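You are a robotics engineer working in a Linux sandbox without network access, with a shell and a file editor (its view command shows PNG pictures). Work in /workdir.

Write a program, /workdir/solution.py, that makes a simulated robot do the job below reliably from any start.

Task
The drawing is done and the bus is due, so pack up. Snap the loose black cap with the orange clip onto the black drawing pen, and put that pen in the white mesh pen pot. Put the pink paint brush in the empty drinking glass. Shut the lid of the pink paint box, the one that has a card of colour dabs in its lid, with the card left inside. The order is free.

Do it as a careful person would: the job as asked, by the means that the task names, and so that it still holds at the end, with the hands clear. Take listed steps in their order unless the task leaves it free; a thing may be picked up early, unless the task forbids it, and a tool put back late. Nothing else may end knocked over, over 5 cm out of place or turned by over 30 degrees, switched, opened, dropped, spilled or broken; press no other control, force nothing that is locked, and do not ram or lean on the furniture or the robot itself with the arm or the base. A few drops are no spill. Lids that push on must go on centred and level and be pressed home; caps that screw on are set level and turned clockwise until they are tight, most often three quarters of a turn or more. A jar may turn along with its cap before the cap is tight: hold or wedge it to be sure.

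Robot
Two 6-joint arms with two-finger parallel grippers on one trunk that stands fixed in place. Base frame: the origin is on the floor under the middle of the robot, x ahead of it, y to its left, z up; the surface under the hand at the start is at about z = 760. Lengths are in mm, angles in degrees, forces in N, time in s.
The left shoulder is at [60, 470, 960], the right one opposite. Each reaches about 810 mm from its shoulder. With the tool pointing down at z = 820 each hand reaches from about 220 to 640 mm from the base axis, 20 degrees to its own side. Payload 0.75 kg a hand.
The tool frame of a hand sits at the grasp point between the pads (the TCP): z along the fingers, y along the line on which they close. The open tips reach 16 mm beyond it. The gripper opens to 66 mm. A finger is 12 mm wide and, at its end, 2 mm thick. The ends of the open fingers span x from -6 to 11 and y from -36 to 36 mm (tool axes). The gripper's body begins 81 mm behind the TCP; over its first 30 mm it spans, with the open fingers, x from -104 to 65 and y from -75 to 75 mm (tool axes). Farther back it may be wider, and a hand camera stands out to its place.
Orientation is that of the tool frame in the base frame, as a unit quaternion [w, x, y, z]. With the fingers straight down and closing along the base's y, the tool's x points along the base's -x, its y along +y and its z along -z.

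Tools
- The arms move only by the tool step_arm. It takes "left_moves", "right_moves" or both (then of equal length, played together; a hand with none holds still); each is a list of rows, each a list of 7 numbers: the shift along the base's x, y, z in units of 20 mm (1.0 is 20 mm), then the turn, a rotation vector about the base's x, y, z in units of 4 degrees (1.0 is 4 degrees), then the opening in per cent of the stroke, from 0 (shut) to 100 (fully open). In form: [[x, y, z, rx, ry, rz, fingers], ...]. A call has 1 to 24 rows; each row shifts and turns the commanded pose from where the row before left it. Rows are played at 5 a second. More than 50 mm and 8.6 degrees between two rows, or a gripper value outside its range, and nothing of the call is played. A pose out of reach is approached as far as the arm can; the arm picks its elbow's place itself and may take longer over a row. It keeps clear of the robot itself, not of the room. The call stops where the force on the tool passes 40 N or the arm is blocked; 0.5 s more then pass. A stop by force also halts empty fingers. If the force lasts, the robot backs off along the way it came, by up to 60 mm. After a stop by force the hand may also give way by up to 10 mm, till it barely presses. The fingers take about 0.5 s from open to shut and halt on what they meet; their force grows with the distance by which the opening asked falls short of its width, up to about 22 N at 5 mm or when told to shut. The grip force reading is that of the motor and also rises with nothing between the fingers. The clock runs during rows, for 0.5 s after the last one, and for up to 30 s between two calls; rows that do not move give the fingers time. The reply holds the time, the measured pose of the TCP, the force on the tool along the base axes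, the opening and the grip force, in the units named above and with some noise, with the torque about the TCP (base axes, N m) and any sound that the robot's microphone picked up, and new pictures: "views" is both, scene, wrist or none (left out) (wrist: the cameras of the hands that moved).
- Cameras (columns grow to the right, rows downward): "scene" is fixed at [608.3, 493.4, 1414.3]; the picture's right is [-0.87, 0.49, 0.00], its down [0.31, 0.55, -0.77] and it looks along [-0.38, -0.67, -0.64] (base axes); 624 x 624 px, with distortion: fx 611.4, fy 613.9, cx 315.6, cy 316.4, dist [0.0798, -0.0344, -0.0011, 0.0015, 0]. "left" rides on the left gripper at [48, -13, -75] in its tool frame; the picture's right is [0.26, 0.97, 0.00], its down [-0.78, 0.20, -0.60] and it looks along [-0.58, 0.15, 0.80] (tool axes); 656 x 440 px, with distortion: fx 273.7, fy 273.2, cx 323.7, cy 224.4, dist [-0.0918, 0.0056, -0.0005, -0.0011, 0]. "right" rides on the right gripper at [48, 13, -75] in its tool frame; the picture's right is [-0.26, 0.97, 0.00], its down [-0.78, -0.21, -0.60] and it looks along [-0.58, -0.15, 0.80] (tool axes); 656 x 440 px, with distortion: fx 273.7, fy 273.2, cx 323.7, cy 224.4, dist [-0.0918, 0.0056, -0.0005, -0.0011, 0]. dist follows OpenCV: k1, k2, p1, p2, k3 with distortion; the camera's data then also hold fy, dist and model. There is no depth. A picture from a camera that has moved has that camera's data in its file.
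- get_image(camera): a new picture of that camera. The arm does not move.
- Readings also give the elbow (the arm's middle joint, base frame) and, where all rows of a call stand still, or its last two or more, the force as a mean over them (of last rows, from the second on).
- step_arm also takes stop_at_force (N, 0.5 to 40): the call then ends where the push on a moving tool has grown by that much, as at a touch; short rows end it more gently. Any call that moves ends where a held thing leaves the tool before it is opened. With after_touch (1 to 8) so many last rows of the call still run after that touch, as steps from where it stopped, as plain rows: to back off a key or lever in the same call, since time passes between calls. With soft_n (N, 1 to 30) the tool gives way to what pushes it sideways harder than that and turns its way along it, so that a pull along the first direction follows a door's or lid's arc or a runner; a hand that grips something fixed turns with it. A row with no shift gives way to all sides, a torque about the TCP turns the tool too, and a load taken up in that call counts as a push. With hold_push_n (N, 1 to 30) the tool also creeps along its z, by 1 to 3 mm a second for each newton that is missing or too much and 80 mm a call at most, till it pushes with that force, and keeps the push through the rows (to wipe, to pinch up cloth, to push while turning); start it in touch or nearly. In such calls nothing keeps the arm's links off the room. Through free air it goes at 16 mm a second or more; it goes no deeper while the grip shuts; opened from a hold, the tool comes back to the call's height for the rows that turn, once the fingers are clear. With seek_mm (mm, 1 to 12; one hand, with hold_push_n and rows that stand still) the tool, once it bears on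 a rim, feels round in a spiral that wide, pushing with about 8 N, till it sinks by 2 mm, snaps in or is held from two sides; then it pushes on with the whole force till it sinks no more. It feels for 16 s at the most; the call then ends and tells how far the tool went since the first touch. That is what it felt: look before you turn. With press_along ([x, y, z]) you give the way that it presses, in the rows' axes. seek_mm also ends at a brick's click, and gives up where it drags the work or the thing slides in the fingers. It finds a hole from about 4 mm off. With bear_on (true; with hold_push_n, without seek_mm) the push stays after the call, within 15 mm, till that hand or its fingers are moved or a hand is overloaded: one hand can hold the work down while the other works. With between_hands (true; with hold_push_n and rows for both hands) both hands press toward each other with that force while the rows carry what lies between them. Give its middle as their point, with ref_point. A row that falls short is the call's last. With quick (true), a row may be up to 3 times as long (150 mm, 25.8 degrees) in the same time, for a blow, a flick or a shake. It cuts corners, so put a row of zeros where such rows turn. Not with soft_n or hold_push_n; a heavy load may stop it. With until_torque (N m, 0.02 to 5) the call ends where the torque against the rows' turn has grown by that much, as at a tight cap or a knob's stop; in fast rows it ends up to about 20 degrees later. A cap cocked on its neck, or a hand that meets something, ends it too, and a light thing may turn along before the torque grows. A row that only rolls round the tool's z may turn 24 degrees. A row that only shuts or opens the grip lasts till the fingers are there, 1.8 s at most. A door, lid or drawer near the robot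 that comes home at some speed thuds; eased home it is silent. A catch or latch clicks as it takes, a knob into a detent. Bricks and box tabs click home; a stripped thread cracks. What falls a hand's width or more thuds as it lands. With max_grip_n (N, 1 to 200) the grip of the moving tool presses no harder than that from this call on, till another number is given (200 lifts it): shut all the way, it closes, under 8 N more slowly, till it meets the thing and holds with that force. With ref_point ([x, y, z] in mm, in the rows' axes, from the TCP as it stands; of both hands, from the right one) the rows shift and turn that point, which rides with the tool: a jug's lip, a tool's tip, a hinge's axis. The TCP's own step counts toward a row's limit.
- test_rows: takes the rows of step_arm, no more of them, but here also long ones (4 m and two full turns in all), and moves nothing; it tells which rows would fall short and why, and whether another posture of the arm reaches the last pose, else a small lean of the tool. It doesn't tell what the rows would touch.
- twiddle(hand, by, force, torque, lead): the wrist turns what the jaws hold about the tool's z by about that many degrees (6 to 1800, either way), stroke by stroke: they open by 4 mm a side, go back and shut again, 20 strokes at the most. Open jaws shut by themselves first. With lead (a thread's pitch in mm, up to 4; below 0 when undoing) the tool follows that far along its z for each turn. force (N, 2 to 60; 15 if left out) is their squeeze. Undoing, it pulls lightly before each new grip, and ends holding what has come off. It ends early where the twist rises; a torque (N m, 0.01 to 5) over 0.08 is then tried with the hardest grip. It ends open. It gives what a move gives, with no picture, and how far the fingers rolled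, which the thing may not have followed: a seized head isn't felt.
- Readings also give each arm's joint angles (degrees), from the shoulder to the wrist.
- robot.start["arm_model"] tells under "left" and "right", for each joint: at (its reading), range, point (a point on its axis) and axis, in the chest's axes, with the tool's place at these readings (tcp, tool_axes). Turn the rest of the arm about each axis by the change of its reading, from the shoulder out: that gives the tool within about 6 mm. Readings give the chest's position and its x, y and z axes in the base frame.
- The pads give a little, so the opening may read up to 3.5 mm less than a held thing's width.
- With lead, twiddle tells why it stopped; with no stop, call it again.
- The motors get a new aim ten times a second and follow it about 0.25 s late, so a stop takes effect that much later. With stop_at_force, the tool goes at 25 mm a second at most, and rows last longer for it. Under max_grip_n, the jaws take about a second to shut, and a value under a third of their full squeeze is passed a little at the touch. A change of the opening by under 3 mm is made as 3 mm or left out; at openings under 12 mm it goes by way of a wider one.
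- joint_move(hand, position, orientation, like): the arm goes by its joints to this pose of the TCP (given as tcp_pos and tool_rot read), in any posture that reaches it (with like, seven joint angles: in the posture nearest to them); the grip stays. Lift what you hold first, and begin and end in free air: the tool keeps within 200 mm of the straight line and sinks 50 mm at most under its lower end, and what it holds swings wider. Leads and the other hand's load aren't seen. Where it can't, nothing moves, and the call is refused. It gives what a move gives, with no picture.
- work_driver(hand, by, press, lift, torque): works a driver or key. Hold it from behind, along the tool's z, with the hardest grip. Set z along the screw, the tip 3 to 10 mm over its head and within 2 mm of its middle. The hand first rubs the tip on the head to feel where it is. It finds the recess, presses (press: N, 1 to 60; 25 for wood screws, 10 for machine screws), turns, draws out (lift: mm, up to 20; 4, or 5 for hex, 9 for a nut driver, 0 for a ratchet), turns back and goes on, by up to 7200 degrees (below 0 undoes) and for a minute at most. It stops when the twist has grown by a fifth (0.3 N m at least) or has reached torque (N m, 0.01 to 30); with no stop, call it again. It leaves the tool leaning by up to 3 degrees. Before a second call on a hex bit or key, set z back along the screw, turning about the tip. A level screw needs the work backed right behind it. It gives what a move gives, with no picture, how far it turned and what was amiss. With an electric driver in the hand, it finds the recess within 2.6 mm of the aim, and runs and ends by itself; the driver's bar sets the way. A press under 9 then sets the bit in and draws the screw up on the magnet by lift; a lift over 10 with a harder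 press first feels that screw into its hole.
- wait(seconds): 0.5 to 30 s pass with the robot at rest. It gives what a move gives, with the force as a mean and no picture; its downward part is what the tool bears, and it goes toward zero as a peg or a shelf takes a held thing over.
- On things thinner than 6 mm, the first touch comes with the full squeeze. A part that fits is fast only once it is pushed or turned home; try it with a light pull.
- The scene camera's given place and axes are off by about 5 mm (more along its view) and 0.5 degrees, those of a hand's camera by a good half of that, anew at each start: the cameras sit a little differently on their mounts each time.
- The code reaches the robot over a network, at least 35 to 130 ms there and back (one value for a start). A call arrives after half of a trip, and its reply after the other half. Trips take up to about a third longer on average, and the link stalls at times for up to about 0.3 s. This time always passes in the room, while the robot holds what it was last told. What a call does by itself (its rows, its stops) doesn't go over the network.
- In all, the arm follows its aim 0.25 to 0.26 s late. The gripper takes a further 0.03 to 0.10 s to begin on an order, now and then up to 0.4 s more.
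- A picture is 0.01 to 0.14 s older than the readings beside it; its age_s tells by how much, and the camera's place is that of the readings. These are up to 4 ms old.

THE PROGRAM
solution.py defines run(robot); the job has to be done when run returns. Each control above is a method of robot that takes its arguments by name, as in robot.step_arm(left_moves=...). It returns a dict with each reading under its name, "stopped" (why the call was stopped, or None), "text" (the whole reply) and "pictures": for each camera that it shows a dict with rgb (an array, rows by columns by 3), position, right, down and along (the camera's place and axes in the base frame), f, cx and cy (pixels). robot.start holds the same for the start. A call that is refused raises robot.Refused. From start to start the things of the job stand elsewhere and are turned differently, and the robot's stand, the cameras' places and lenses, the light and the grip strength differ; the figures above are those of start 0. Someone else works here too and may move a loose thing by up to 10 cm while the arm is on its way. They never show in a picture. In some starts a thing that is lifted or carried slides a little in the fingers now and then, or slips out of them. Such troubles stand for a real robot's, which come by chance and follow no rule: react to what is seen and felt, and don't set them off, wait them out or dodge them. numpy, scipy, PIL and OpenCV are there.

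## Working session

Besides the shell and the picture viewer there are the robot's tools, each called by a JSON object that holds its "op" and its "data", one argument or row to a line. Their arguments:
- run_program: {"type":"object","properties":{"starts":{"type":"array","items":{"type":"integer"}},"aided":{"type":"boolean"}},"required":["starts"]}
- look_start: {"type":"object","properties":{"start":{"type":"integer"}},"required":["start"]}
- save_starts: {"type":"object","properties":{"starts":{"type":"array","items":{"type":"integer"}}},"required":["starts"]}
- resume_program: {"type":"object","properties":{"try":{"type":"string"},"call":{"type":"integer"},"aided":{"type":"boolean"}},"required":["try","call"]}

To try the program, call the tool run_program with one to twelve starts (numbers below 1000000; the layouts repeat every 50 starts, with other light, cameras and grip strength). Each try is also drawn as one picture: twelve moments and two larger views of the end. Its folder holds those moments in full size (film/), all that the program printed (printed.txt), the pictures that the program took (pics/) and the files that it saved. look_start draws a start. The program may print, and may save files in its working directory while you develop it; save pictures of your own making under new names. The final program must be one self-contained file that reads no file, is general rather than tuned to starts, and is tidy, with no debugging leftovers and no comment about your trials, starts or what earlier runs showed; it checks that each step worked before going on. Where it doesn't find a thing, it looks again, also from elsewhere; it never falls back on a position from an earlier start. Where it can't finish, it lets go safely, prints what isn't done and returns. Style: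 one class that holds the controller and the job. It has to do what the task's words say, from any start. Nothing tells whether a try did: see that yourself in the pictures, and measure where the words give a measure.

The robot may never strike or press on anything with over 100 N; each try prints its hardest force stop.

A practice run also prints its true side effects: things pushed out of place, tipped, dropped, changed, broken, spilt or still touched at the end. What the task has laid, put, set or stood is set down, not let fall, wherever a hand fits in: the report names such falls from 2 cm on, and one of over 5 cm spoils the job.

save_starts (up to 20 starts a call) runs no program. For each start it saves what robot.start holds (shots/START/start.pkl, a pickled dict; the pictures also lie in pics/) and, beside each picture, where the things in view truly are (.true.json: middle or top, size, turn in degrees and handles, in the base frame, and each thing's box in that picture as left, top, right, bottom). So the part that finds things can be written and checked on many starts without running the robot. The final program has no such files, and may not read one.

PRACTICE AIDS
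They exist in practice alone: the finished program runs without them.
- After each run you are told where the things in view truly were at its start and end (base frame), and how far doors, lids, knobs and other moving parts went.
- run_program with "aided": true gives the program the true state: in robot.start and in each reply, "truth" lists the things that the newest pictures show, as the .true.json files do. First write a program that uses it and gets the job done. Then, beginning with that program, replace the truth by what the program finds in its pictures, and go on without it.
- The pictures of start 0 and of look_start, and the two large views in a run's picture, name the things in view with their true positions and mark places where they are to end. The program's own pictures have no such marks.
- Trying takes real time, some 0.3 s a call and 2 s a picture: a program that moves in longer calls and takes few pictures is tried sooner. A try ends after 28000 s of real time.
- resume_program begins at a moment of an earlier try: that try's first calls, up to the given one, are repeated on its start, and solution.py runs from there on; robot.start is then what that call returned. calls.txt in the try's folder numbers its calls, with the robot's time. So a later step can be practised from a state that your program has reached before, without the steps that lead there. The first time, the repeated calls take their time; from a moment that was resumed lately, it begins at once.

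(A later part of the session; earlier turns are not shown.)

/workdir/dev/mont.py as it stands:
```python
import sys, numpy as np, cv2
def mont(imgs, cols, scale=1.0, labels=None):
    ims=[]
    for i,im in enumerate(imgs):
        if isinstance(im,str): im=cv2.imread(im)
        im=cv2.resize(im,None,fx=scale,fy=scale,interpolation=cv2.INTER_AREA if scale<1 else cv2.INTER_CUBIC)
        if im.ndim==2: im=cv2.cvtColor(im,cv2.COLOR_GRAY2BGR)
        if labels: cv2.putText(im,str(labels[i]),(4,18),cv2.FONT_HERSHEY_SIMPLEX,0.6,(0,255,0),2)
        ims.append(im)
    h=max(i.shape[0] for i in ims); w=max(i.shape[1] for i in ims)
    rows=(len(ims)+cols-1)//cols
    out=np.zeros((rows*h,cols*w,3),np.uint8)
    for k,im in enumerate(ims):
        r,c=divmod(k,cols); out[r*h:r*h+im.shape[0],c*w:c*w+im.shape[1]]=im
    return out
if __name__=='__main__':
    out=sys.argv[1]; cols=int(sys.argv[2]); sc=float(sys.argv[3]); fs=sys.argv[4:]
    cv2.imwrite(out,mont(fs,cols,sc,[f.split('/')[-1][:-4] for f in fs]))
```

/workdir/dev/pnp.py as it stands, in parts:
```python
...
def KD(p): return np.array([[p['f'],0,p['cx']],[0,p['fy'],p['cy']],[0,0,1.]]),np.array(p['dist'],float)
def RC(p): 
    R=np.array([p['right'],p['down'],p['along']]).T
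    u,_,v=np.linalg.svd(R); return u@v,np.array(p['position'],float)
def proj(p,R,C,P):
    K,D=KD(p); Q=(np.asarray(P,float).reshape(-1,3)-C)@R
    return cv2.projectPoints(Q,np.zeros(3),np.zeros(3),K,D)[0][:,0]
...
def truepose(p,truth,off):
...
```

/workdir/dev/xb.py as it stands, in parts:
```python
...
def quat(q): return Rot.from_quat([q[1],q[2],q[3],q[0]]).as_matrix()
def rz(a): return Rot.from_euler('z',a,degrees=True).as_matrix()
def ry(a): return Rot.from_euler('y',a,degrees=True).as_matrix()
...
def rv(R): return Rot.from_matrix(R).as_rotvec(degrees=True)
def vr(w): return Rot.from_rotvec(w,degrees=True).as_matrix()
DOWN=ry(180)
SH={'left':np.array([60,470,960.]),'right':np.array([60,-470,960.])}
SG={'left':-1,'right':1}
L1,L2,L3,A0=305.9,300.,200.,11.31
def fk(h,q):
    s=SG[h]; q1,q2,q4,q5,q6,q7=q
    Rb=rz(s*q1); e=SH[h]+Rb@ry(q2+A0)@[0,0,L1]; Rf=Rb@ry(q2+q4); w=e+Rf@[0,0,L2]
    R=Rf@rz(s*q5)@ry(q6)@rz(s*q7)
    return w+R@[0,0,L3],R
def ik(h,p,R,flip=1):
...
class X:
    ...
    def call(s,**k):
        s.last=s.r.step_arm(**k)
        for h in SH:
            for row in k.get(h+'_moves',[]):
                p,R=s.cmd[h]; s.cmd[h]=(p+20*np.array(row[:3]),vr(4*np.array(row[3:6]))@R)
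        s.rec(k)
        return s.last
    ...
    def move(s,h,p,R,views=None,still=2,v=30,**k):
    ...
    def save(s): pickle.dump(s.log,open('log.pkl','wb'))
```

```bash
cd /workdir; cat > dev/fit.py <<'E'
import sys; sys.path.insert(0,'/workdir/dev')
from pnp import *
from scipy.optimize import least_squares
def jac(h,q):
    p0,R0=fk(h,q); J=np.zeros((6,6))
    for i in range(6):
        d=np.zeros(6); d[i]=1e-3; p,R=fk(h,q+d); J[:3,i]=(p-p0)/1e-3; J[3:,i]=rv(R@R0.T)/1e-3
    return J
def grav(h,q):
    def U(q):
        s=SG[h]; Rb=rz(s*q[0]); e=Rb@ry(q[1]+A0)@[0,0,L1]; Rf=Rb@ry(q[1]+q[2]); w=e+Rf@[0,0,L2]; p,R=fk(h,q)
        return (0.8*e[2]*0.7+0.8*(e[2]+w[2])/2+0.9*(w+R@[-10,0,90])[2])*9.81e-3
    return np.array([(U(q+np.eye(6)[i]*1e-3)-U(q))/np.radians(1e-3) for i in range(6)])
for run in ['004_start0','004_start4']:
  data=pickle.load(open(f'/workdir/dev/cal_{run}.pkl','rb'))
  for h in ['right','left']:
    D=[d for d in data if d['h']==h]
    for d in D:
        K,Di=KD(d['p']); R,C=RC(d['p']); 
        r=cv2.Rodrigues(R.T)[0]; t=(-R.T@C).reshape(3,1)
        _,r,t=cv2.solvePnP(d['G'],d['U'].copy(),K,Di,r,t,True)
        Rt=cv2.Rodrigues(r)[0].T; Ct=-Rt@t[:,0]
        q=np.array(d['q']); d['J']=jac(h,q); d['g']=grav(h,q); d['R']=R; d['C']=C; d['Rt']=Rt; d['Ct']=Ct
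        qc=ik(h,*d['cmd']); d['dq']=qc-ik(h,d['tcp'],d['Rtool'])
    if run=='004_start0' and h=='right':
        D=[d for d in D if np.linalg.norm(d['Rtool'].T@(d['Ct']+d['Rt']@d['R'].T@(d['tcp']-d['C'])-d['tcp'])-[-5,-4,12])<6]
    for name,use in [('mount',[]),('off',['o']),('off+g',['o','g']),('off+g+dq',['o','g','d'])]:
        def res(x):
            out=[]
            for d in D:
                dq=np.zeros(6)
                if 'o' in use: dq+=x[6:12]
                if 'g' in use: dq+=x[12:18]*d['g']
                if 'd' in use: dq+=x[18:24]*np.tanh(d['dq']*2)
                e=d['J']@dq; E=vr(e[3:])
                C=d['tcp']+e[:3]+E@(d['C']-d['tcp']+d['Rtool']@x[:3]); R=E@d['R']@vr(x[3:6])
                # compare at the target
                c=d['G'].mean(0)
                out+=list(R.T@(c-C)-d['Rt'].T@(c-d['Ct']))+list(3*rv(R@d['Rt'].T))
            return np.r_[out,x[:3]*0.03,x[3:6]*1,x[6:]*0.1]
        s=least_squares(res,np.zeros(24)); r=s.fun[:6*len(D)].reshape(-1,6)
        print(run,h,len(D),name,'pos rms',np.round(r[:,:3].std(0),2),'rot',np.round(r[:,3:].std(0)/3,2))
        if len(use)>=2: print('   ',np.round(s.x[:6],1),np.round(s.x[6:12],2),np.round(s.x[12:18],2),np.round(s.x[18:],2))
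E
python3 dev/fit.py
```

```text
004_start0 right 10 mount pos rms [0.64 0.55 0.37] rot [0.11 0.28 0.15]
004_start0 right 10 off pos rms [0.13 0.15 0.3 ] rot [0.12 0.13 0.08]
004_start0 right 10 off+g pos rms [0.14 0.14 0.28] rot [0.12 0.13 0.07]
    [-5.2 -4.2 13.   0.1  0.1  0.1] [-0.11 -0.07 -0.03  0.35 -0.38  0.61] [ 0.    0.03 -0.11 -0.09  0.33 -2.25] [0. 0. 0. 0. 0. 0.]
004_start0 right 10 off+g+dq pos rms [0.15 0.18 0.26] rot [0.12 0.11 0.07]
    [-5.5 -4.1 12.8  0.   0.1  0.1] [-0.12  0.05  0.05  0.37 -0.36  0.6 ] [ 0.    0.04 -0.1  -0.1   0.38 -1.55] [0.01 0.01 0.01 0.08 0.03 0.04]
004_start0 left 18 mount pos rms [0.82 0.65 0.43] rot [0.42 0.53 0.27]
004_start0 left 18 off pos rms [0.43 0.52 0.3 ] rot [0.39 0.34 0.11]
004_start0 left 18 off+g pos rms [0.47 0.44 0.3 ] rot [0.38 0.34 0.11]
    [-0.7  1.3 -2.4  0.3 -0.2 -0.3] [-0.23 -0.21 -0.23  0.54 -0.2   2.4 ] [-0.    0.01 -0.06 -0.48 -0.3  -4.72] [0. 0. 0. 0. 0. 0.]
004_start0 left 18 off+g+dq pos rms [0.48 0.5  0.39] rot [0.36 0.3  0.11]
    [-0.7  0.4 -2.6  0.3 -0.3 -0.3] [-0.34 -0.07  0.    0.59 -0.22  2.26] [ 0.    0.02 -0.01 -0.35 -0.62 -4.25] [0.03 0.03 0.03 0.18 0.2  0.15]
004_start4 right 18 mount pos rms [4.06 2.18 1.39] rot [0.88 0.53 0.75]
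004_start4 right 18 off pos rms [0.29 0.28 0.25] rot [0.17 0.23 0.06]
004_start4 right 18 off+g pos rms [0.31 0.28 0.24] rot [0.17 0.23 0.06]
    [-0.2 -1.4  2.4  0.1  0.6  0.5] [-1.05 -0.12 -0.5   2.62  0.83 -1.95] [ 0.    0.02 -0.12 -0.18  0.18 -1.05] [0. 0. 0. 0. 0. 0.]
004_start4 right 18 off+g+dq pos rms [0.28 0.32 0.26] rot [0.15 0.21 0.06]
    [ 0.  -1.   2.7  0.2  0.7  0.5] [-1.11 -0.2  -0.15  2.61  0.77 -1.98] [ 0.    0.02 -0.03 -0.2  -0.08 -0.45] [0.05 0.01 0.03 0.04 0.11 0.02]
004_start4 left 18 mount pos rms [2.73 3.71 1.94] rot [0.36 0.7  0.49]
004_start4 left 18 off pos rms [0.43 0.58 0.36] rot [0.3  0.19 0.12]
004_start4 left 18 off+g pos rms [0.39 0.32 0.33] rot [0.3  0.21 0.13]
    [ 1.7 -1.5 -3.9 -0.1 -0.1  0.2] [ 0.15  1.16 -1.89 -1.27  1.06  1.23] [-0.    0.05 -0.28  0.71  0.05  0.43] [0. 0. 0. 0. 0. 0.]
004_start4 left 18 off+g+dq pos rms [0.32 0.43 0.32] rot [0.27 0.21 0.09]
    [ 2.2 -1.9 -4.  -0.1 -0.1  0.1] [ 0.06  1.17 -1.75 -1.31  1.15  1.1 ] [ 0.    0.04 -0.21  0.57 -0.2  -0.24] [ 0.07 -0.03 -0.01  0.    0.15  0.01]
```

```bash
cd /workdir
python3 - <<'E'
import sys; sys.path.insert(0,'dev')
from xb import *
from scipy.optimize import least_squares
def jac(h,q):
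    p0,R0=fk(h,q); J=np.zeros((6,6))
    for i in range(6):
        d=np.zeros(6); d[i]=1e-3; p,R=fk(h,q+d); J[:3,i]=(p-p0)/1e-3; J[3:,i]=rv(R@R0.T)/1e-3
    return J
for run in ['004_start0','004_start4']:
  log=pickle.load(open(f'runs/{run}/log.pkl','rb'))
  for h in SH:
    A=[];T=[];D=[];E=[];prev=None
    for d in log:
        q=np.array(d[h+'_joint angles'])[[0,1,3,4,5,6]]
        p,R=fk(h,q); E.append(np.r_[np.array(d[h+'_tcp_pos'])-p,rv(quat(d[h+'_tool_rot'])@R.T)])
        if h+'_moves' in d['args']:
            J=jac(h,q); F=np.r_[np.array(d[h+'_mean force'])*1e-3*57.3,d[h+'_ft_torque']]
            tau=J.T@F
            qc=ik(h,*d['cmd'][h]); row=np.array(d['args'][h+'_moves'][0])
            qb=ik(h,d['cmd'][h][0]-20*row[:3],vr(-4*row[3:6])@d['cmd'][h][1])
            A.append(qc-q); T.append(tau); D.append(qc-qb)
    A,T,D=map(np.array,(A,T,D)); print(run,h,'fk err mean',np.round(np.mean(E,0),2),'sd',np.round(np.std(E,0),2))
    for j in range(6):
        k=np.polyfit(A[:,j],T[:,j],1); r=T[:,j]-np.polyval(k,A[:,j])
        up=D[:,j]>0.2; dn=D[:,j]<-0.2
        print(' j',j,'tau/deg',np.round(k,2),'res',round(r.std(),2),'lead+',np.round([A[up,j].mean(),A[up,j].std()],2),'lead-',np.round([A[dn,j].mean(),A[dn,j].std()],2),'tau+',np.round([T[up,j].mean(),T[up,j].std()],2),'tau-',np.round([T[dn,j].mean(),T[dn,j].std()],2))
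E
```

```text
004_start0 left fk err mean [-0.15  0.37  0.38 -0.   -0.05  0.09] sd [0.25 0.23 0.23 0.06 0.07 0.07]
 j 0 tau/deg [-0.66  0.38] res 0.85 lead+ [0.55 0.21] lead- [0.36 0.32] tau+ [-0.34  0.94] tau- [0.56 0.56]
 j 1 tau/deg [0.42 1.04] res 1.13 lead+ [0.6  0.57] lead- [-0.69  0.19] tau+ [1.65 1.19] tau- [0.21 0.31]
 j 2 tau/deg [-3.54 -0.38] res 4.05 lead+ [0.09 0.69] lead- [-0.83  0.64] tau+ [-4.55  0.38] tau- [5.54 0.85]
 j 3 tau/deg [-0.15 -0.17] res 0.3 lead+ [-1.09  0.83] lead- [-1.14  0.61] tau+ [-0.11  0.24] tau- [0.05 0.38]
 j 4 tau/deg [0.49 0.95] res 2.99 lead+ [-0.29  0.74] lead- [-0.19  0.66] tau+ [2.36 2.58] tau- [-1.47  1.98]
 j 5 tau/deg [-0.02  0.03] res 0.06 lead+ [1.22 0.93] lead- [0.89 0.95] tau+ [-0.02  0.07] tau- [0.03 0.04]
004_start0 right fk err mean [-0.24 -0.22  0.46  0.   -0.03 -0.02] sd [0.22 0.23 0.4  0.07 0.05 0.05]
 j 0 tau/deg [-0.01 -0.06] res 0.69 lead+ [0.27 0.15] lead- [0.05 0.14] tau+ [-0.33  0.68] tau- [0.04 0.66]
 j 1 tau/deg [0.35 1.49] res 1.57 lead+ [0.45 0.57] lead- [-1.84  0.49] tau+ [1.94 1.85] tau- [0.59 1.11]
 j 2 tau/deg [-3.75 -2.42] res 4.25 lead+ [-0.31  0.29] lead- [-1.24  0.88] tau+ [-4.98  1.06] tau- [5.21 2.27]
 j 3 tau/deg [-0.02  0.03] res 0.18 lead+ [-0.76  0.6 ] lead- [-0.76  0.78] tau+ [0.08 0.15] tau- [-0.03  0.21]
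 j 4 tau/deg [ 1.02 -0.  ] res 3.56 lead+ [0.5  0.88] lead- [0.01 0.53] tau+ [2.68 2.72] tau- [-2.39  2.51]
 j 5 tau/deg [-0.02  0.01] res 0.06 lead+ [0.81 0.79] lead- [0.56 0.47] tau+ [-0.02  0.06] tau- [0.02 0.06]
004_start4 left fk err mean [-0.32  0.28  0.19 -0.01 -0.03  0.02] sd [0.16 0.19 0.29 0.06 0.05 0.05]
 j 0 tau/deg [-0.19 -0.15] res 0.66 lead+ [0.35 0.35] lead- [0.17 0.24] tau+ [-0.57  0.7 ] tau- [0.19 0.39]
 j 1 tau/deg [-0.19  0.77] res 0.87 lead+ [0.56 0.47] lead- [-1.04  0.48] tau+ [0.89 1.05] tau- [0.55 0.52]
 j 2 tau/deg [-3.43  1.28] res 3.03 lead+ [0.52 0.65] lead- [-0.33  0.48] tau+ [-3.56  0.65] tau- [4.53 0.78]
 j 3 tau/deg [0.06 0.14] res 0.25 lead+ [-0.84  0.61] lead- [-0.85  0.87] tau+ [0.08 0.12] tau- [0.07 0.38]
 j 4 tau/deg [1.5  1.24] res 2.19 lead+ [-0.2   0.56] lead- [-0.56  0.68] tau+ [1.56 2.26] tau- [-1.04  1.48]
 j 5 tau/deg [0.01 0.  ] res 0.06 lead+ [1.22 1.02] lead- [0.7  0.64] tau+ [-0.01  0.06] tau- [0.03 0.05]
004_start4 right fk err mean [-0.17 -0.23  0.4   0.04 -0.02 -0.05] sd [0.23 0.25 0.31 0.06 0.06 0.05]
 j 0 tau/deg [-0.48  0.31] res 0.76 lead+ [0.25 0.15] lead- [0.07 0.14] tau+ [0.05 0.78] tau- [0.39 0.75]
 j 1 tau/deg [0.53 1.99] res 1.75 lead+ [0.26 0.83] lead- [-1.85  0.37] tau+ [2.18 2.02] tau- [0.93 1.35]
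 j 2 tau/deg [-2.25 -0.38] res 4.74 lead+ [-0.21  0.33] lead- [-0.79  1.21] tau+ [-4.86  1.1 ] tau- [5.12 2.04]
 j 3 tau/deg [0.05 0.04] res 0.15 lead+ [-0.88  0.75] lead- [-1.18  0.77] tau+ [0.   0.14] tau- [-0.04  0.17]
 j 4 tau/deg [0.97 0.75] res 3.82 lead+ [0.13 0.97] lead- [-0.38  0.68] tau+ [3.78 2.45] tau- [-2.26  2.54]
 j 5 tau/deg [-0.  0.] res 0.06 lead+ [1.05 0.91] lead- [0.66 0.74] tau+ [0.01 0.06] tau- [-0.02  0.05]
```

```bash
cd /workdir; cat > solution.py <<'E'
import sys; sys.path.insert(0,'/workdir/dev')
from xb import *
def run(robot):
    sys.stdout=open('out.txt','w')
    x=X(robot)
    def both(T,views=None):
        k={}
        ds={h:(T[h][0]-x.cmd[h][0],rv(T[h][1]@x.cmd[h][1].T)) for h in T}
        n=int(max(1,*[np.ceil(max(np.linalg.norm(d)/30,np.linalg.norm(w)/7)) for d,w in ds.values()]))
        for h,(d,w) in ds.items(): k[h+'_moves']=[list(d/n/20)+list(w/n/4)+[x.g[h]]]*n+[[0]*6+[x.g[h]]]
        if views: k['views']=views
        x.call(**k)
    for T in [{'left':(np.array([330,170,900.]),rz(-60)@DOWN),'right':(np.array([330,-100,900.]),rz(60)@DOWN)},
              {'left':(np.array([380,150,1000.]),rz(-60)@ry(-70)@DOWN),'right':(np.array([380,-150,1000.]),rz(60)@ry(-70)@DOWN)}]:
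        both(T)
        q0={h:ik(h,*T[h]) for h in T}; print(q0)
        seq=np.r_[np.arange(0,3,0.3),np.arange(3,-2,-0.3),np.arange(-2,3,0.3)]
        for a in seq:
            both({h:fk(h,q0[h]+a*np.array([.5,1,-1,1,1,1])) for h in T})
            x.log[-1]['a']=a
    for g in [100,50,25,0]:
        x.g={'left':g,'right':g}
        both({'left':(np.array([330,180,1000.]),ry(-20)@DOWN),'right':(np.array([400,-100,1000.]),ry(-20)@DOWN)},'wrist')
    x.move('right',[380,-120,800],DOWN)
    for i in range(14): x.move('right',[380,-120,797-3*i],DOWN,still=1)
    x.move('right',[380,-120,820],DOWN)
    x.move('right',[380,-120,800],DOWN)
    x.move('right',[380,-120,740],DOWN,v=4,stop_at_force=8); print(x.last['text'])
    x.move('right',[380,-120,740],DOWN)
    x.move('right',[380,-120,800],DOWN)
    x.move('right',[380,-120,780],DOWN)
    x.save(); sys.stdout.flush()
E
```

```text
(no output)
```

{"op": "run_program", "data": {
  "starts": [0]
}}

```text
start 0: the program ran to its end; ended at 122 s after 115 calls; force stops 1, the hardest at 43 N; side effects: none; picture: runs/005_start0/film.png
truly, at the start (base frame, mm): black drawing pen middle [480.0, -103.0, 765.0], turned 0.0 degrees; pen pot middle [560.0, -130.0, 809.0], turned -90.0 degrees; round paint brush middle [390.0, -248.0, 763.0], turned -69.0 degrees; drinking glass middle [484.0, -276.0, 813.0], turned 173.0 degrees; new paint box lid middle [489.0, 80.0, 836.0], turned to 112.7 degrees (shut 0.0, open 185.0); new umber paint pan middle [375.0, 92.0, 775.0], turned -90.0 degrees; new olive paint pan middle [375.0, 74.0, 775.0], turned -90.0 degrees; new sap green paint pan middle [375.0, 111.0, 775.0], turned -90.0 degrees; new sepia paint pan middle [375.0, 55.0, 775.0], turned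 -90.0 degrees; new sienna paint pan middle [375.0, 130.0, 775.0], turned -90.0 degrees; colour swatch card middle [487.0, 80.0, 834.0], turned -90.0 degrees; new slate paint pan middle [375.0, 37.0, 775.0], turned -90.0 degrees; new indigo paint pan middle [396.0, 92.0, 775.0], turned -90.0 degrees; new turquoise paint pan middle [396.0, 74.0, 775.0], turned -90.0 degrees; new black paint pan middle [375.0, 18.0, 775.0], turned -90.0 degrees; new sky blue paint pan middle [396.0, 111.0, 775.0], turned -90.0 degrees
truly, at the end (base frame, mm): black drawing pen middle [480.0, -103.0, 765.0], turned 0.0 degrees; pen pot middle [560.0, -130.0, 809.0], turned -90.0 degrees; round paint brush middle [390.0, -248.0, 763.0], turned -69.0 degrees; drinking glass middle [484.0, -276.0, 813.0], turned 173.0 degrees; new paint box lid middle [489.0, 80.0, 836.0], turned to 112.7 degrees (shut 0.0, open 185.0); black pen cap middle [390.0, -21.0, 778.0], turned -90.0 degrees; new black paint pan middle [375.0, 18.0, 775.0], turned -90.0 degrees; new deep green paint pan middle [396.0, 18.0, 775.0], turned -90.0 degrees; new violet paint pan middle [416.0, 18.0, 775.0], turned -90.0 degrees; new apricot paint pan middle [437.0, 18.0, 775.0], turned -90.0 degrees; new slate paint pan middle [375.0, 37.0, 775.0], turned -90.0 degrees; new cobalt paint pan middle [396.0, 37.0, 775.0], turned -90.0 degrees; new scarlet paint pan middle [416.0, 37.0, 775.0], turned -90.0 degrees; new coral paint pan middle [437.0, 37.0, 775.0], turned -90.0 degrees; new sepia paint pan middle [375.0, 55.0, 775.0], turned -90.0 degrees; new mint green paint pan middle [396.0, 55.0, 775.0], turned -90.0 degrees
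truly, parts that move: new paint box lid turns from 0 (shut) to 185 (open) degrees: 112.7 at the start, 112.7 to 112.7 on the way, 112.7 at the end
```

```bash
cd /workdir; tail -n +3 runs/005_start0/out.txt | cut -c1-170 | grep -v "^left_\|^chest"; python3 - <<'E'
import sys; sys.path.insert(0,'dev')
from xb import *
import cv2
from mont import mont
log=pickle.load(open('runs/005_start0/log.pkl','rb'))
L=[d for d in log if 'a' in d]; n=len(L)//2
ims=[]
for seg in (L[:n],L[n:]):
  for h in SH:
    Q=np.array([ik(h,np.array(d[h+'_tcp_pos']),quat(d[h+'_tool_rot'])) for d in seg]); C=np.array([ik(h,*d['cmd'][h]) for d in seg])
    for j in range(6):
        im=np.full((200,260,3),255,np.uint8); o=C[0,j]
        for Y,c in ((C,(0,0,0)),(Q,(0,0,255))):
            pts=np.c_[np.arange(n)*5.8,100-(Y[:,j]-o)*25].astype(np.int32); cv2.polylines(im,[pts],False,c,1,cv2.LINE_AA)
        ims.append(im)
cv2.imwrite('view/m0.png',mont(ims,6))
E
cd runs/005_start0/pics; python3 /workdir/dev/mont.py /workdir/view/m1.png 2 1 $(ls *left.png | tail -n 2 | head -1) $(ls *right.png | tail -n 2|head -1) $(ls *left.png | tail -n 1) $(ls *right.png | tail -n 1)
```

```text
        6.87926134e+01, -6.11934085e+00])}
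{'left': array([  34.82477776,   -2.57283482,  132.85011074,  125.85283829,
         29.5497833 , -138.84834063]), 'right': array([  34.82477776,   -2.57283482,  132.85011074,  125.85283829,
         29.5497833 , -138.84834063])}
right  lag [-13.  -22.   11.3] [ 36.05 -33.43  28.41] dq [  -8.13  -12.85   42.51  138.03  -30.3  -172.11] F [2.5, 3.8, 6.3] t 99.5 
right  lag [-13.1 -22.8  10.4] [ 36.05 -33.31  28.53] dq [  -8.29  -12.49   42.44  138.38  -29.37 -172.81] F [0.5, 2.0, 6.8] t 100.4 
right  lag [-13.6 -23.2  10. ] [ 36.07 -33.2   28.42] dq [  -8.3   -12.23   42.43  139.09  -28.54 -173.5 ] F [-1.0, -1.5, 6.7] t 101.4 
right  lag [-14.  -23.5   9.9] [ 35.93 -33.06  28.41] dq [  -8.26  -12.07   42.34  139.62  -27.98 -174.05] F [-2.0, -0.3, 7.2] t 102.3 
right  lag [-14.1 -24.    9.4] [ 35.93 -32.95  28.41] dq [  -8.35  -11.77   42.25  140.01  -27.15 -174.61] F [-4.4, -2.3, 8.2] t 103.3 
right  lag [-14.4 -24.1   9. ] [ 35.91 -32.92  28.27] dq [  -8.29  -11.48   42.19  140.95  -26.35 -175.45] F [-4.3, -2.9, 7.6] t 104.3 
right  lag [-14.6 -24.3   8.7] [ 35.93 -32.95  28.41] dq [  -8.34  -11.18   42.12  141.51  -25.42 -176.29] F [-3.5, -2.4, 8.5] t 105.2 
right  lag [-15.1 -24.7   8.3] [ 35.8  -32.94  28.16] dq [  -8.21  -10.95   42.14  142.68  -24.72 -177.22] F [-4.8, -4.5, 8.0] t 106.2 
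right  lag [-15.1 -24.9   8.5] [ 35.8  -32.94  28.16] dq [  -8.24  -10.75   42.06  143.18  -23.94 -177.82] F [-4.0, -4.4, 8.4] t 107.2 
right  lag [-15.5 -25.4   7.5] [ 35.65 -32.79  28.26] dq [  -8.26  -10.42   41.95  143.6   -23.26 -178.44] F [-5.8, -5.7, 9.4] t 108.1 
right  lag [-15.5 -25.1   8.4] [ 35.91 -32.81  28.28] dq [  -8.34  -10.25   41.85  143.75  -22.28 -178.72] F [-7.2, -5.9, 11.5] t 109.1 
right  lag [-14.7 -24.5  11.3] [ 36.04 -33.17  28.28] dq [  -8.31  -10.4    41.78  144.4   -21.52 -179.41] F [-11.7, -10.4, 17.3] t 110.0 
right  lag [-14.1 -24.   14.1] [ 36.31 -33.44  28.43] dq [  -8.41  -10.52   41.71  144.54  -20.6  -179.81] F [-13.9, -14.6, 23.6] t 111.0 
right  lag [-13.5 -23.3  17.1] [ 36.44 -33.81  28.43] dq [  -8.35  -10.7    41.67  145.21  -19.85 -180.48] F [-14.5, -16.6, 26.8] t 112.0 
right  lag [-14.  -20.8  21.7] [ 36.84 -34.21  28.71] dq [  -8.09  -11.08   41.64  145.59  -19.01 -180.92] F [-0.4, -0.6, 0.3] t 113.0 stopped in row 2 (right hand): the 
right  lag [-13.9 -23.1  11.8] [ 36.17 -33.07  28.65] dq [  -8.39  -14.78   43.36  130.65  -35.55 -164.52] F [5.8, 5.3, -11.8] t 114.6 
right  lag [-10.2 -21.5  26.3] [ 36.6  -34.68  28.58] dq [  -8.37  -15.15   42.73  136.67  -30.78 -170.89] F [-1.4, -0.3, 7.0] t 115.7 
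right  lag [-15.5 -25.5  40.2] [ 36.21 -33.34  28.44] dq [  -8.44  -14.11   42.29  144.24  -18.04 -179.52] F [0.5, 0.3, -8.0] t 118.6 stopped in row 12 (right hand): the 
t: 118.6
right_tcp_pos: [364.5, -145.5, 780.2]
right_tool_rot: [0.279, -0.238, 0.879, 0.303]
right_contact_force: [0.5, 0.3, -8.0]
right_ft_torque: [0.38, -0.12, 0.01]
right_grip_width: 0.0
right_grip_force: 0.0
right_joint angles: [39.2, 29.2, 0.0, 130.3, 144.4, 30.7, -132.2]
right_elbow: [214.0, -345.0, 1192.8]
right joints allow a turn about the tool's z of: [300.0, -40.0]
stops so far: 1, the hardest at 43 N
stopped in row 12 (right hand): the force on the tool changed by as much as was asked; the commanded pose now lies on the row's line, as far along as the tool got
right  lag [-15.4 -25.4  40.3] [ 36.19 -33.45  28.55] dq [  -8.43  -14.1    42.3   144.36  -17.98 -179.75] F [-2.3, -3.2, -5.6] t 119.8 
right  lag [-12.9 -23.2  37.8] [ 36.17 -33.31  28.41] dq [  -8.4   -17.87   42.68  129.48  -33.5  -163.  ] F [7.3, 5.7, -10.8] t 121.1 
right  lag [ -9.6 -21.   53.7] [ 36.73 -35.05  28.47] dq [  -8.31  -18.59   42.4   135.77  -28.82 -169.7 ] F [3.5, 2.7, 7.9] t 122.3 
```

View /workdir/view/m0.png

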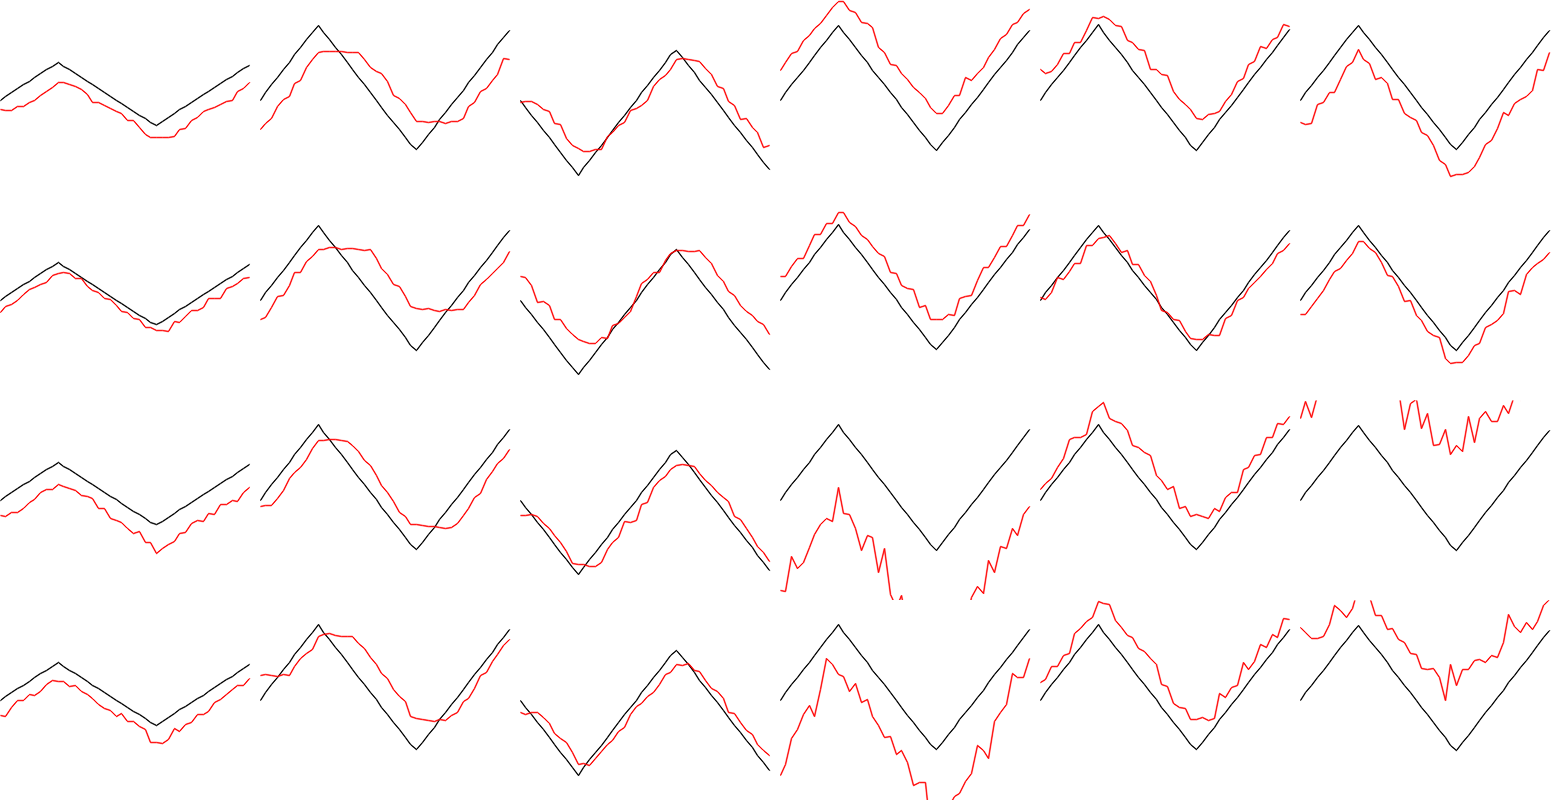

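View /workdir/view/m1.png

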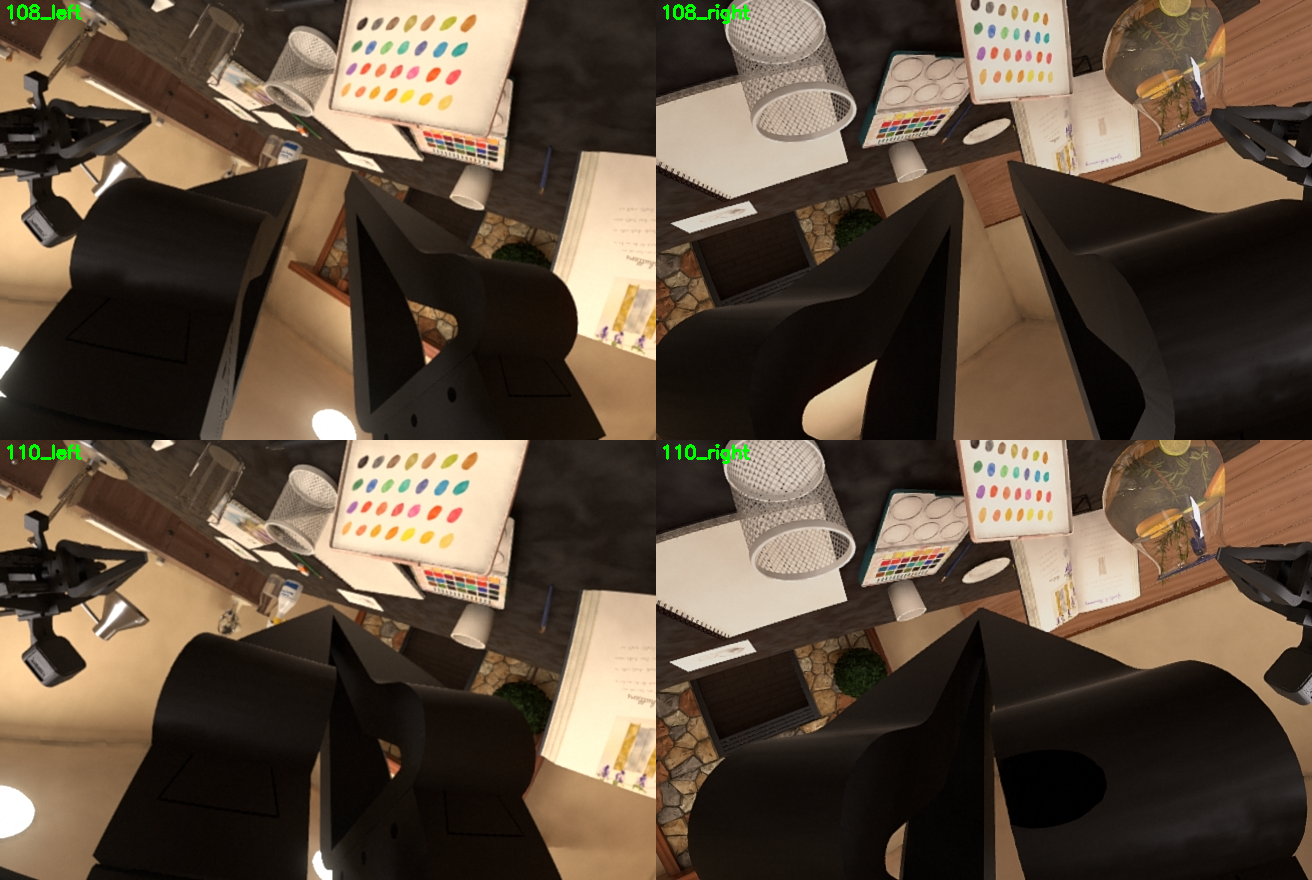

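```bash
cd /workdir; python3 - <<'E'
import sys; sys.path.insert(0,'dev')
from pnp import *
log=pickle.load(open('runs/005_start0/log.pkl','rb'))
for i,d in enumerate(log):
    ex=[l for l in d['text'].split('\n') if not l.startswith(('t:','left_','right_','chest','right joints','left joints','stops so'))]
    if ex: print(i,ex)
for i in range(0,30,2):
    s=pickle.load(open(f'shots/{i}/start.pkl','rb')); o=[]
    for h in SH:
        p=s['pictures'][h]; R,C=RC(p); Rt=quat(s[h+'_tool_rot'])
        o.append(f"{np.round(Rt.T@(C-s[h+'_tcp_pos']))} {np.round(Rt.T@R[:,2],2)} f{p['f']:.0f} {p['rgb'].shape[:2]} k{p['dist'][0]:.2f} tcp{np.round(s[h+'_tcp_pos']).astype(int)}")
    p=s['pictures']['scene']
    print(i,*o,p['f'],p['rgb'].shape[:2],s['left_grip_width'])
E
```

```text
91 ["left hand out of reach, approached as far as the arm can: row 4 (row 4: the arm can't take that pose from this posture; short by 4.0 mm and 5.0 degrees)", "right hand out of reach, approached as far as the arm can: row 4 (row 4: the arm can't take that pose from this posture; short by 2.0 mm and 5.0 degrees)"]
109 ['stopped in row 2 (right hand): the force on the tool passed its limit at 43 N (the readings are from after the stop); the commanded pose is now the measured one']
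112 ["stopped in row 12 (right hand): the force on the tool changed by as much as was asked; the commanded pose now lies on the row's line, as far along as the tool got"]
0 [ 49. -12. -74.] [-0.58  0.15  0.8 ] f274 (440, 656) k-0.09 tcp[ 277   87 1078] [ 48.  13. -74.] [-0.58 -0.15  0.8 ] f274 (440, 656) k-0.09 tcp[ 350 -229 1052] 611.4 (624, 624) 66.0
2 [ 48. -13. -74.] [-0.58  0.15  0.8 ] f274 (440, 656) k-0.09 tcp[ 302  186 1130] [ 48.  13. -74.] [-0.58 -0.15  0.8 ] f274 (440, 656) k-0.09 tcp[ 281  -72 1051] 652.2 (624, 624) 65.9
4 [ 47. -13. -74.] [-0.58  0.15  0.8 ] f274 (440, 656) k-0.09 tcp[ 328  135 1051] [ 48.  13. -74.] [-0.58 -0.15  0.8 ] f274 (440, 656) k-0.09 tcp[ 330 -131 1051] 638.5 (624, 624) 65.9
6 [ 48. -12. -74.] [-0.58  0.15  0.8 ] f274 (440, 656) k-0.09 tcp[ 320  153 1051] [ 48.  13. -74.] [-0.58 -0.15  0.8 ] f274 (440, 656) k-0.09 tcp[ 307 -178 1081] 653.7 (624, 624) 66.1
8 [ 48. -13. -74.] [-0.58  0.15  0.8 ] f274 (440, 656) k-0.09 tcp[ 282   68 1050] [ 48.  13. -73.] [-0.58 -0.15  0.8 ] f274 (440, 656) k-0.09 tcp[ 310 -172 1115] 768.8 (624, 624) 65.9
10 [ 47. -13. -74.] [-0.58  0.15  0.8 ] f274 (440, 656) k-0.09 tcp[ 361  211 1052] [ 48.  13. -74.] [-0.58 -0.15  0.8 ] f274 (440, 656) k-0.09 tcp[ 288  -32 1049] 625.4 (624, 624) 66.0
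12 [ 48. -13. -74.] [-0.58  0.15  0.8 ] f274 (440, 656) k-0.09 tcp[ 324  144 1051] [ 48.  12. -74.] [-0.58 -0.15  0.8 ] f274 (440, 656) k-0.09 tcp[ 323 -147 1052] 716.6 (624, 624) 65.9
14 [ 49. -14. -74.] [-0.58  0.15  0.8 ] f274 (440, 656) k-0.09 tcp[ 315  162 1051] [ 49.  13. -74.] [-0.58 -0.16  0.8 ] f274 (440, 656) k-0.09 tcp[ 329 -131 1051] 750.9 (624, 624) 65.9
16 [ 48. -14. -74.] [-0.58  0.15  0.8 ] f274 (440, 656) k-0.09 tcp[ 349  231 1078] [ 49.  13. -74.] [-0.58 -0.15  0.8 ] f274 (440, 656) k-0.09 tcp[ 285  -53 1050] 660.8 (624, 624) 66.0
18 [ 48. -13. -74.] [-0.58  0.15  0.8 ] f274 (440, 656) k-0.09 tcp[ 310  172 1125] [ 48.  12. -74.] [-0.58 -0.15  0.8 ] f274 (440, 656) k-0.09 tcp[ 284  -56 1050] 645.7 (624, 624) 66.0
20 [ 48. -13. -74.] [-0.58  0.15  0.8 ] f274 (440, 656) k-0.09 tcp[ 290  204 1120] [ 49.  13. -74.] [-0.58 -0.15  0.8 ] f274 (440, 656) k-0.09 tcp[ 337 -109 1051] 605.1 (624, 624) 66.0
22 [ 49. -13. -73.] [-0.58  0.15  0.8 ] f274 (440, 656) k-0.09 tcp[ 263  123 1097] [ 49.  13. -74.] [-0.58 -0.15  0.8 ] f274 (440, 656) k-0.09 tcp[ 305 -180 1080] 726.4 (624, 624) 66.0
24 [ 48. -13. -74.] [-0.58  0.15  0.8 ] f274 (440, 656) k-0.09 tcp[ 281   74 1051] [ 48.  12. -74.] [-0.58 -0.15  0.8 ] f274 (440, 656) k-0.09 tcp[ 356 -220 1051] 615.1 (624, 624) 66.0
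26 [ 49. -12. -74.] [-0.58  0.15  0.8 ] f274 (440, 656) k-0.09 tcp[ 315  162 1052] [ 48.  13. -74.] [-0.58 -0.15  0.8 ] f274 (440, 656) k-0.09 tcp[ 277  -87 1072] 644.8 (624, 624) 66.0
28 [ 49. -13. -74.] [-0.58  0.15  0.8 ] f274 (440, 656) k-0.09 tcp[ 312  169 1052] [ 48.  13. -74.] [-0.58 -0.15  0.8 ] f274 (440, 656) k-0.09 tcp[ 284  -59 1050] 609.3 (624, 624) 66.0
```

```bash
cd /workdir
python3 - <<'E'
import sys; sys.path.insert(0,'dev')
from pnp import *
from mont import mont
log=pickle.load(open('runs/004_start0/log.pkl','rb'))
ims=[]
def ortho(p,R,C,o,u,v,w,h,res):
    a,b=np.meshgrid(np.arange(w/res)*res,np.arange(h/res)*res)
    P=np.array(o)+a[...,None]*u+b[...,None]*v
    uv=proj(p,R,C,P).reshape(*a.shape,2).astype(np.float32)
    return cv2.remap(p['rgb'],uv,None,cv2.INTER_CUBIC)
k=0
for d in log[1:]:
    for h,p in d.get('pictures',{}).items():
        k+=1
        if k not in (16,17,19): continue
        Rt,Ct,G,U,e=truepose(p,None,(0,0))
        a=ortho(p,Rt,Ct,[320,-20,782],np.array([0,1.,0]),np.array([1.,0,0]),200,160,0.33)
        t=np.radians(112.7); dv=np.array([-np.cos(t),0,np.sin(t)]); n=np.array([np.sin(t),0,np.cos(t)])
        b=ortho(p,Rt,Ct,np.array([460,-20,782])+5*n-20*dv,np.array([0,1.,0]),dv,200,160,0.33)
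        for im in (a,b):
            for x in range(0,200,20): im[::4,int(x/0.33)]=(0,255,0)
            for y in range(0,160,20): im[int(y/0.33),::4]=(0,255,0)
        ims+=[a[...,::-1].copy(),b[...,::-1].copy()]
        if k==17:
            G=np.array([[375.3+20.6*i,18.2+18.55*j,779] for i in range(4) for j in range(7)])
            uv=proj(p,Rt,Ct,G); print(' '.join('%02x%02x%02x'%tuple(cv2.getRectSubPix(p['rgb'],(5,5),tuple(map(float,x))).mean((0,1)).astype(int)) for x in uv))
cv2.imwrite('view/m0.png',mont(ims[0::2]+ims[1::2],3))
E
```

```text
2a201d 312c2c 36241d 69692d 3d2a20 5d7c1f 974721 2a3226 333790 4db678 2b8788 2d2737 2d6aac 2a616f 42234a de321f ae351e 76201a 9d223c f43c2b e4282e f09b42 ee7046 d8941e f1832d eccf37 f2b32d ebc488
```

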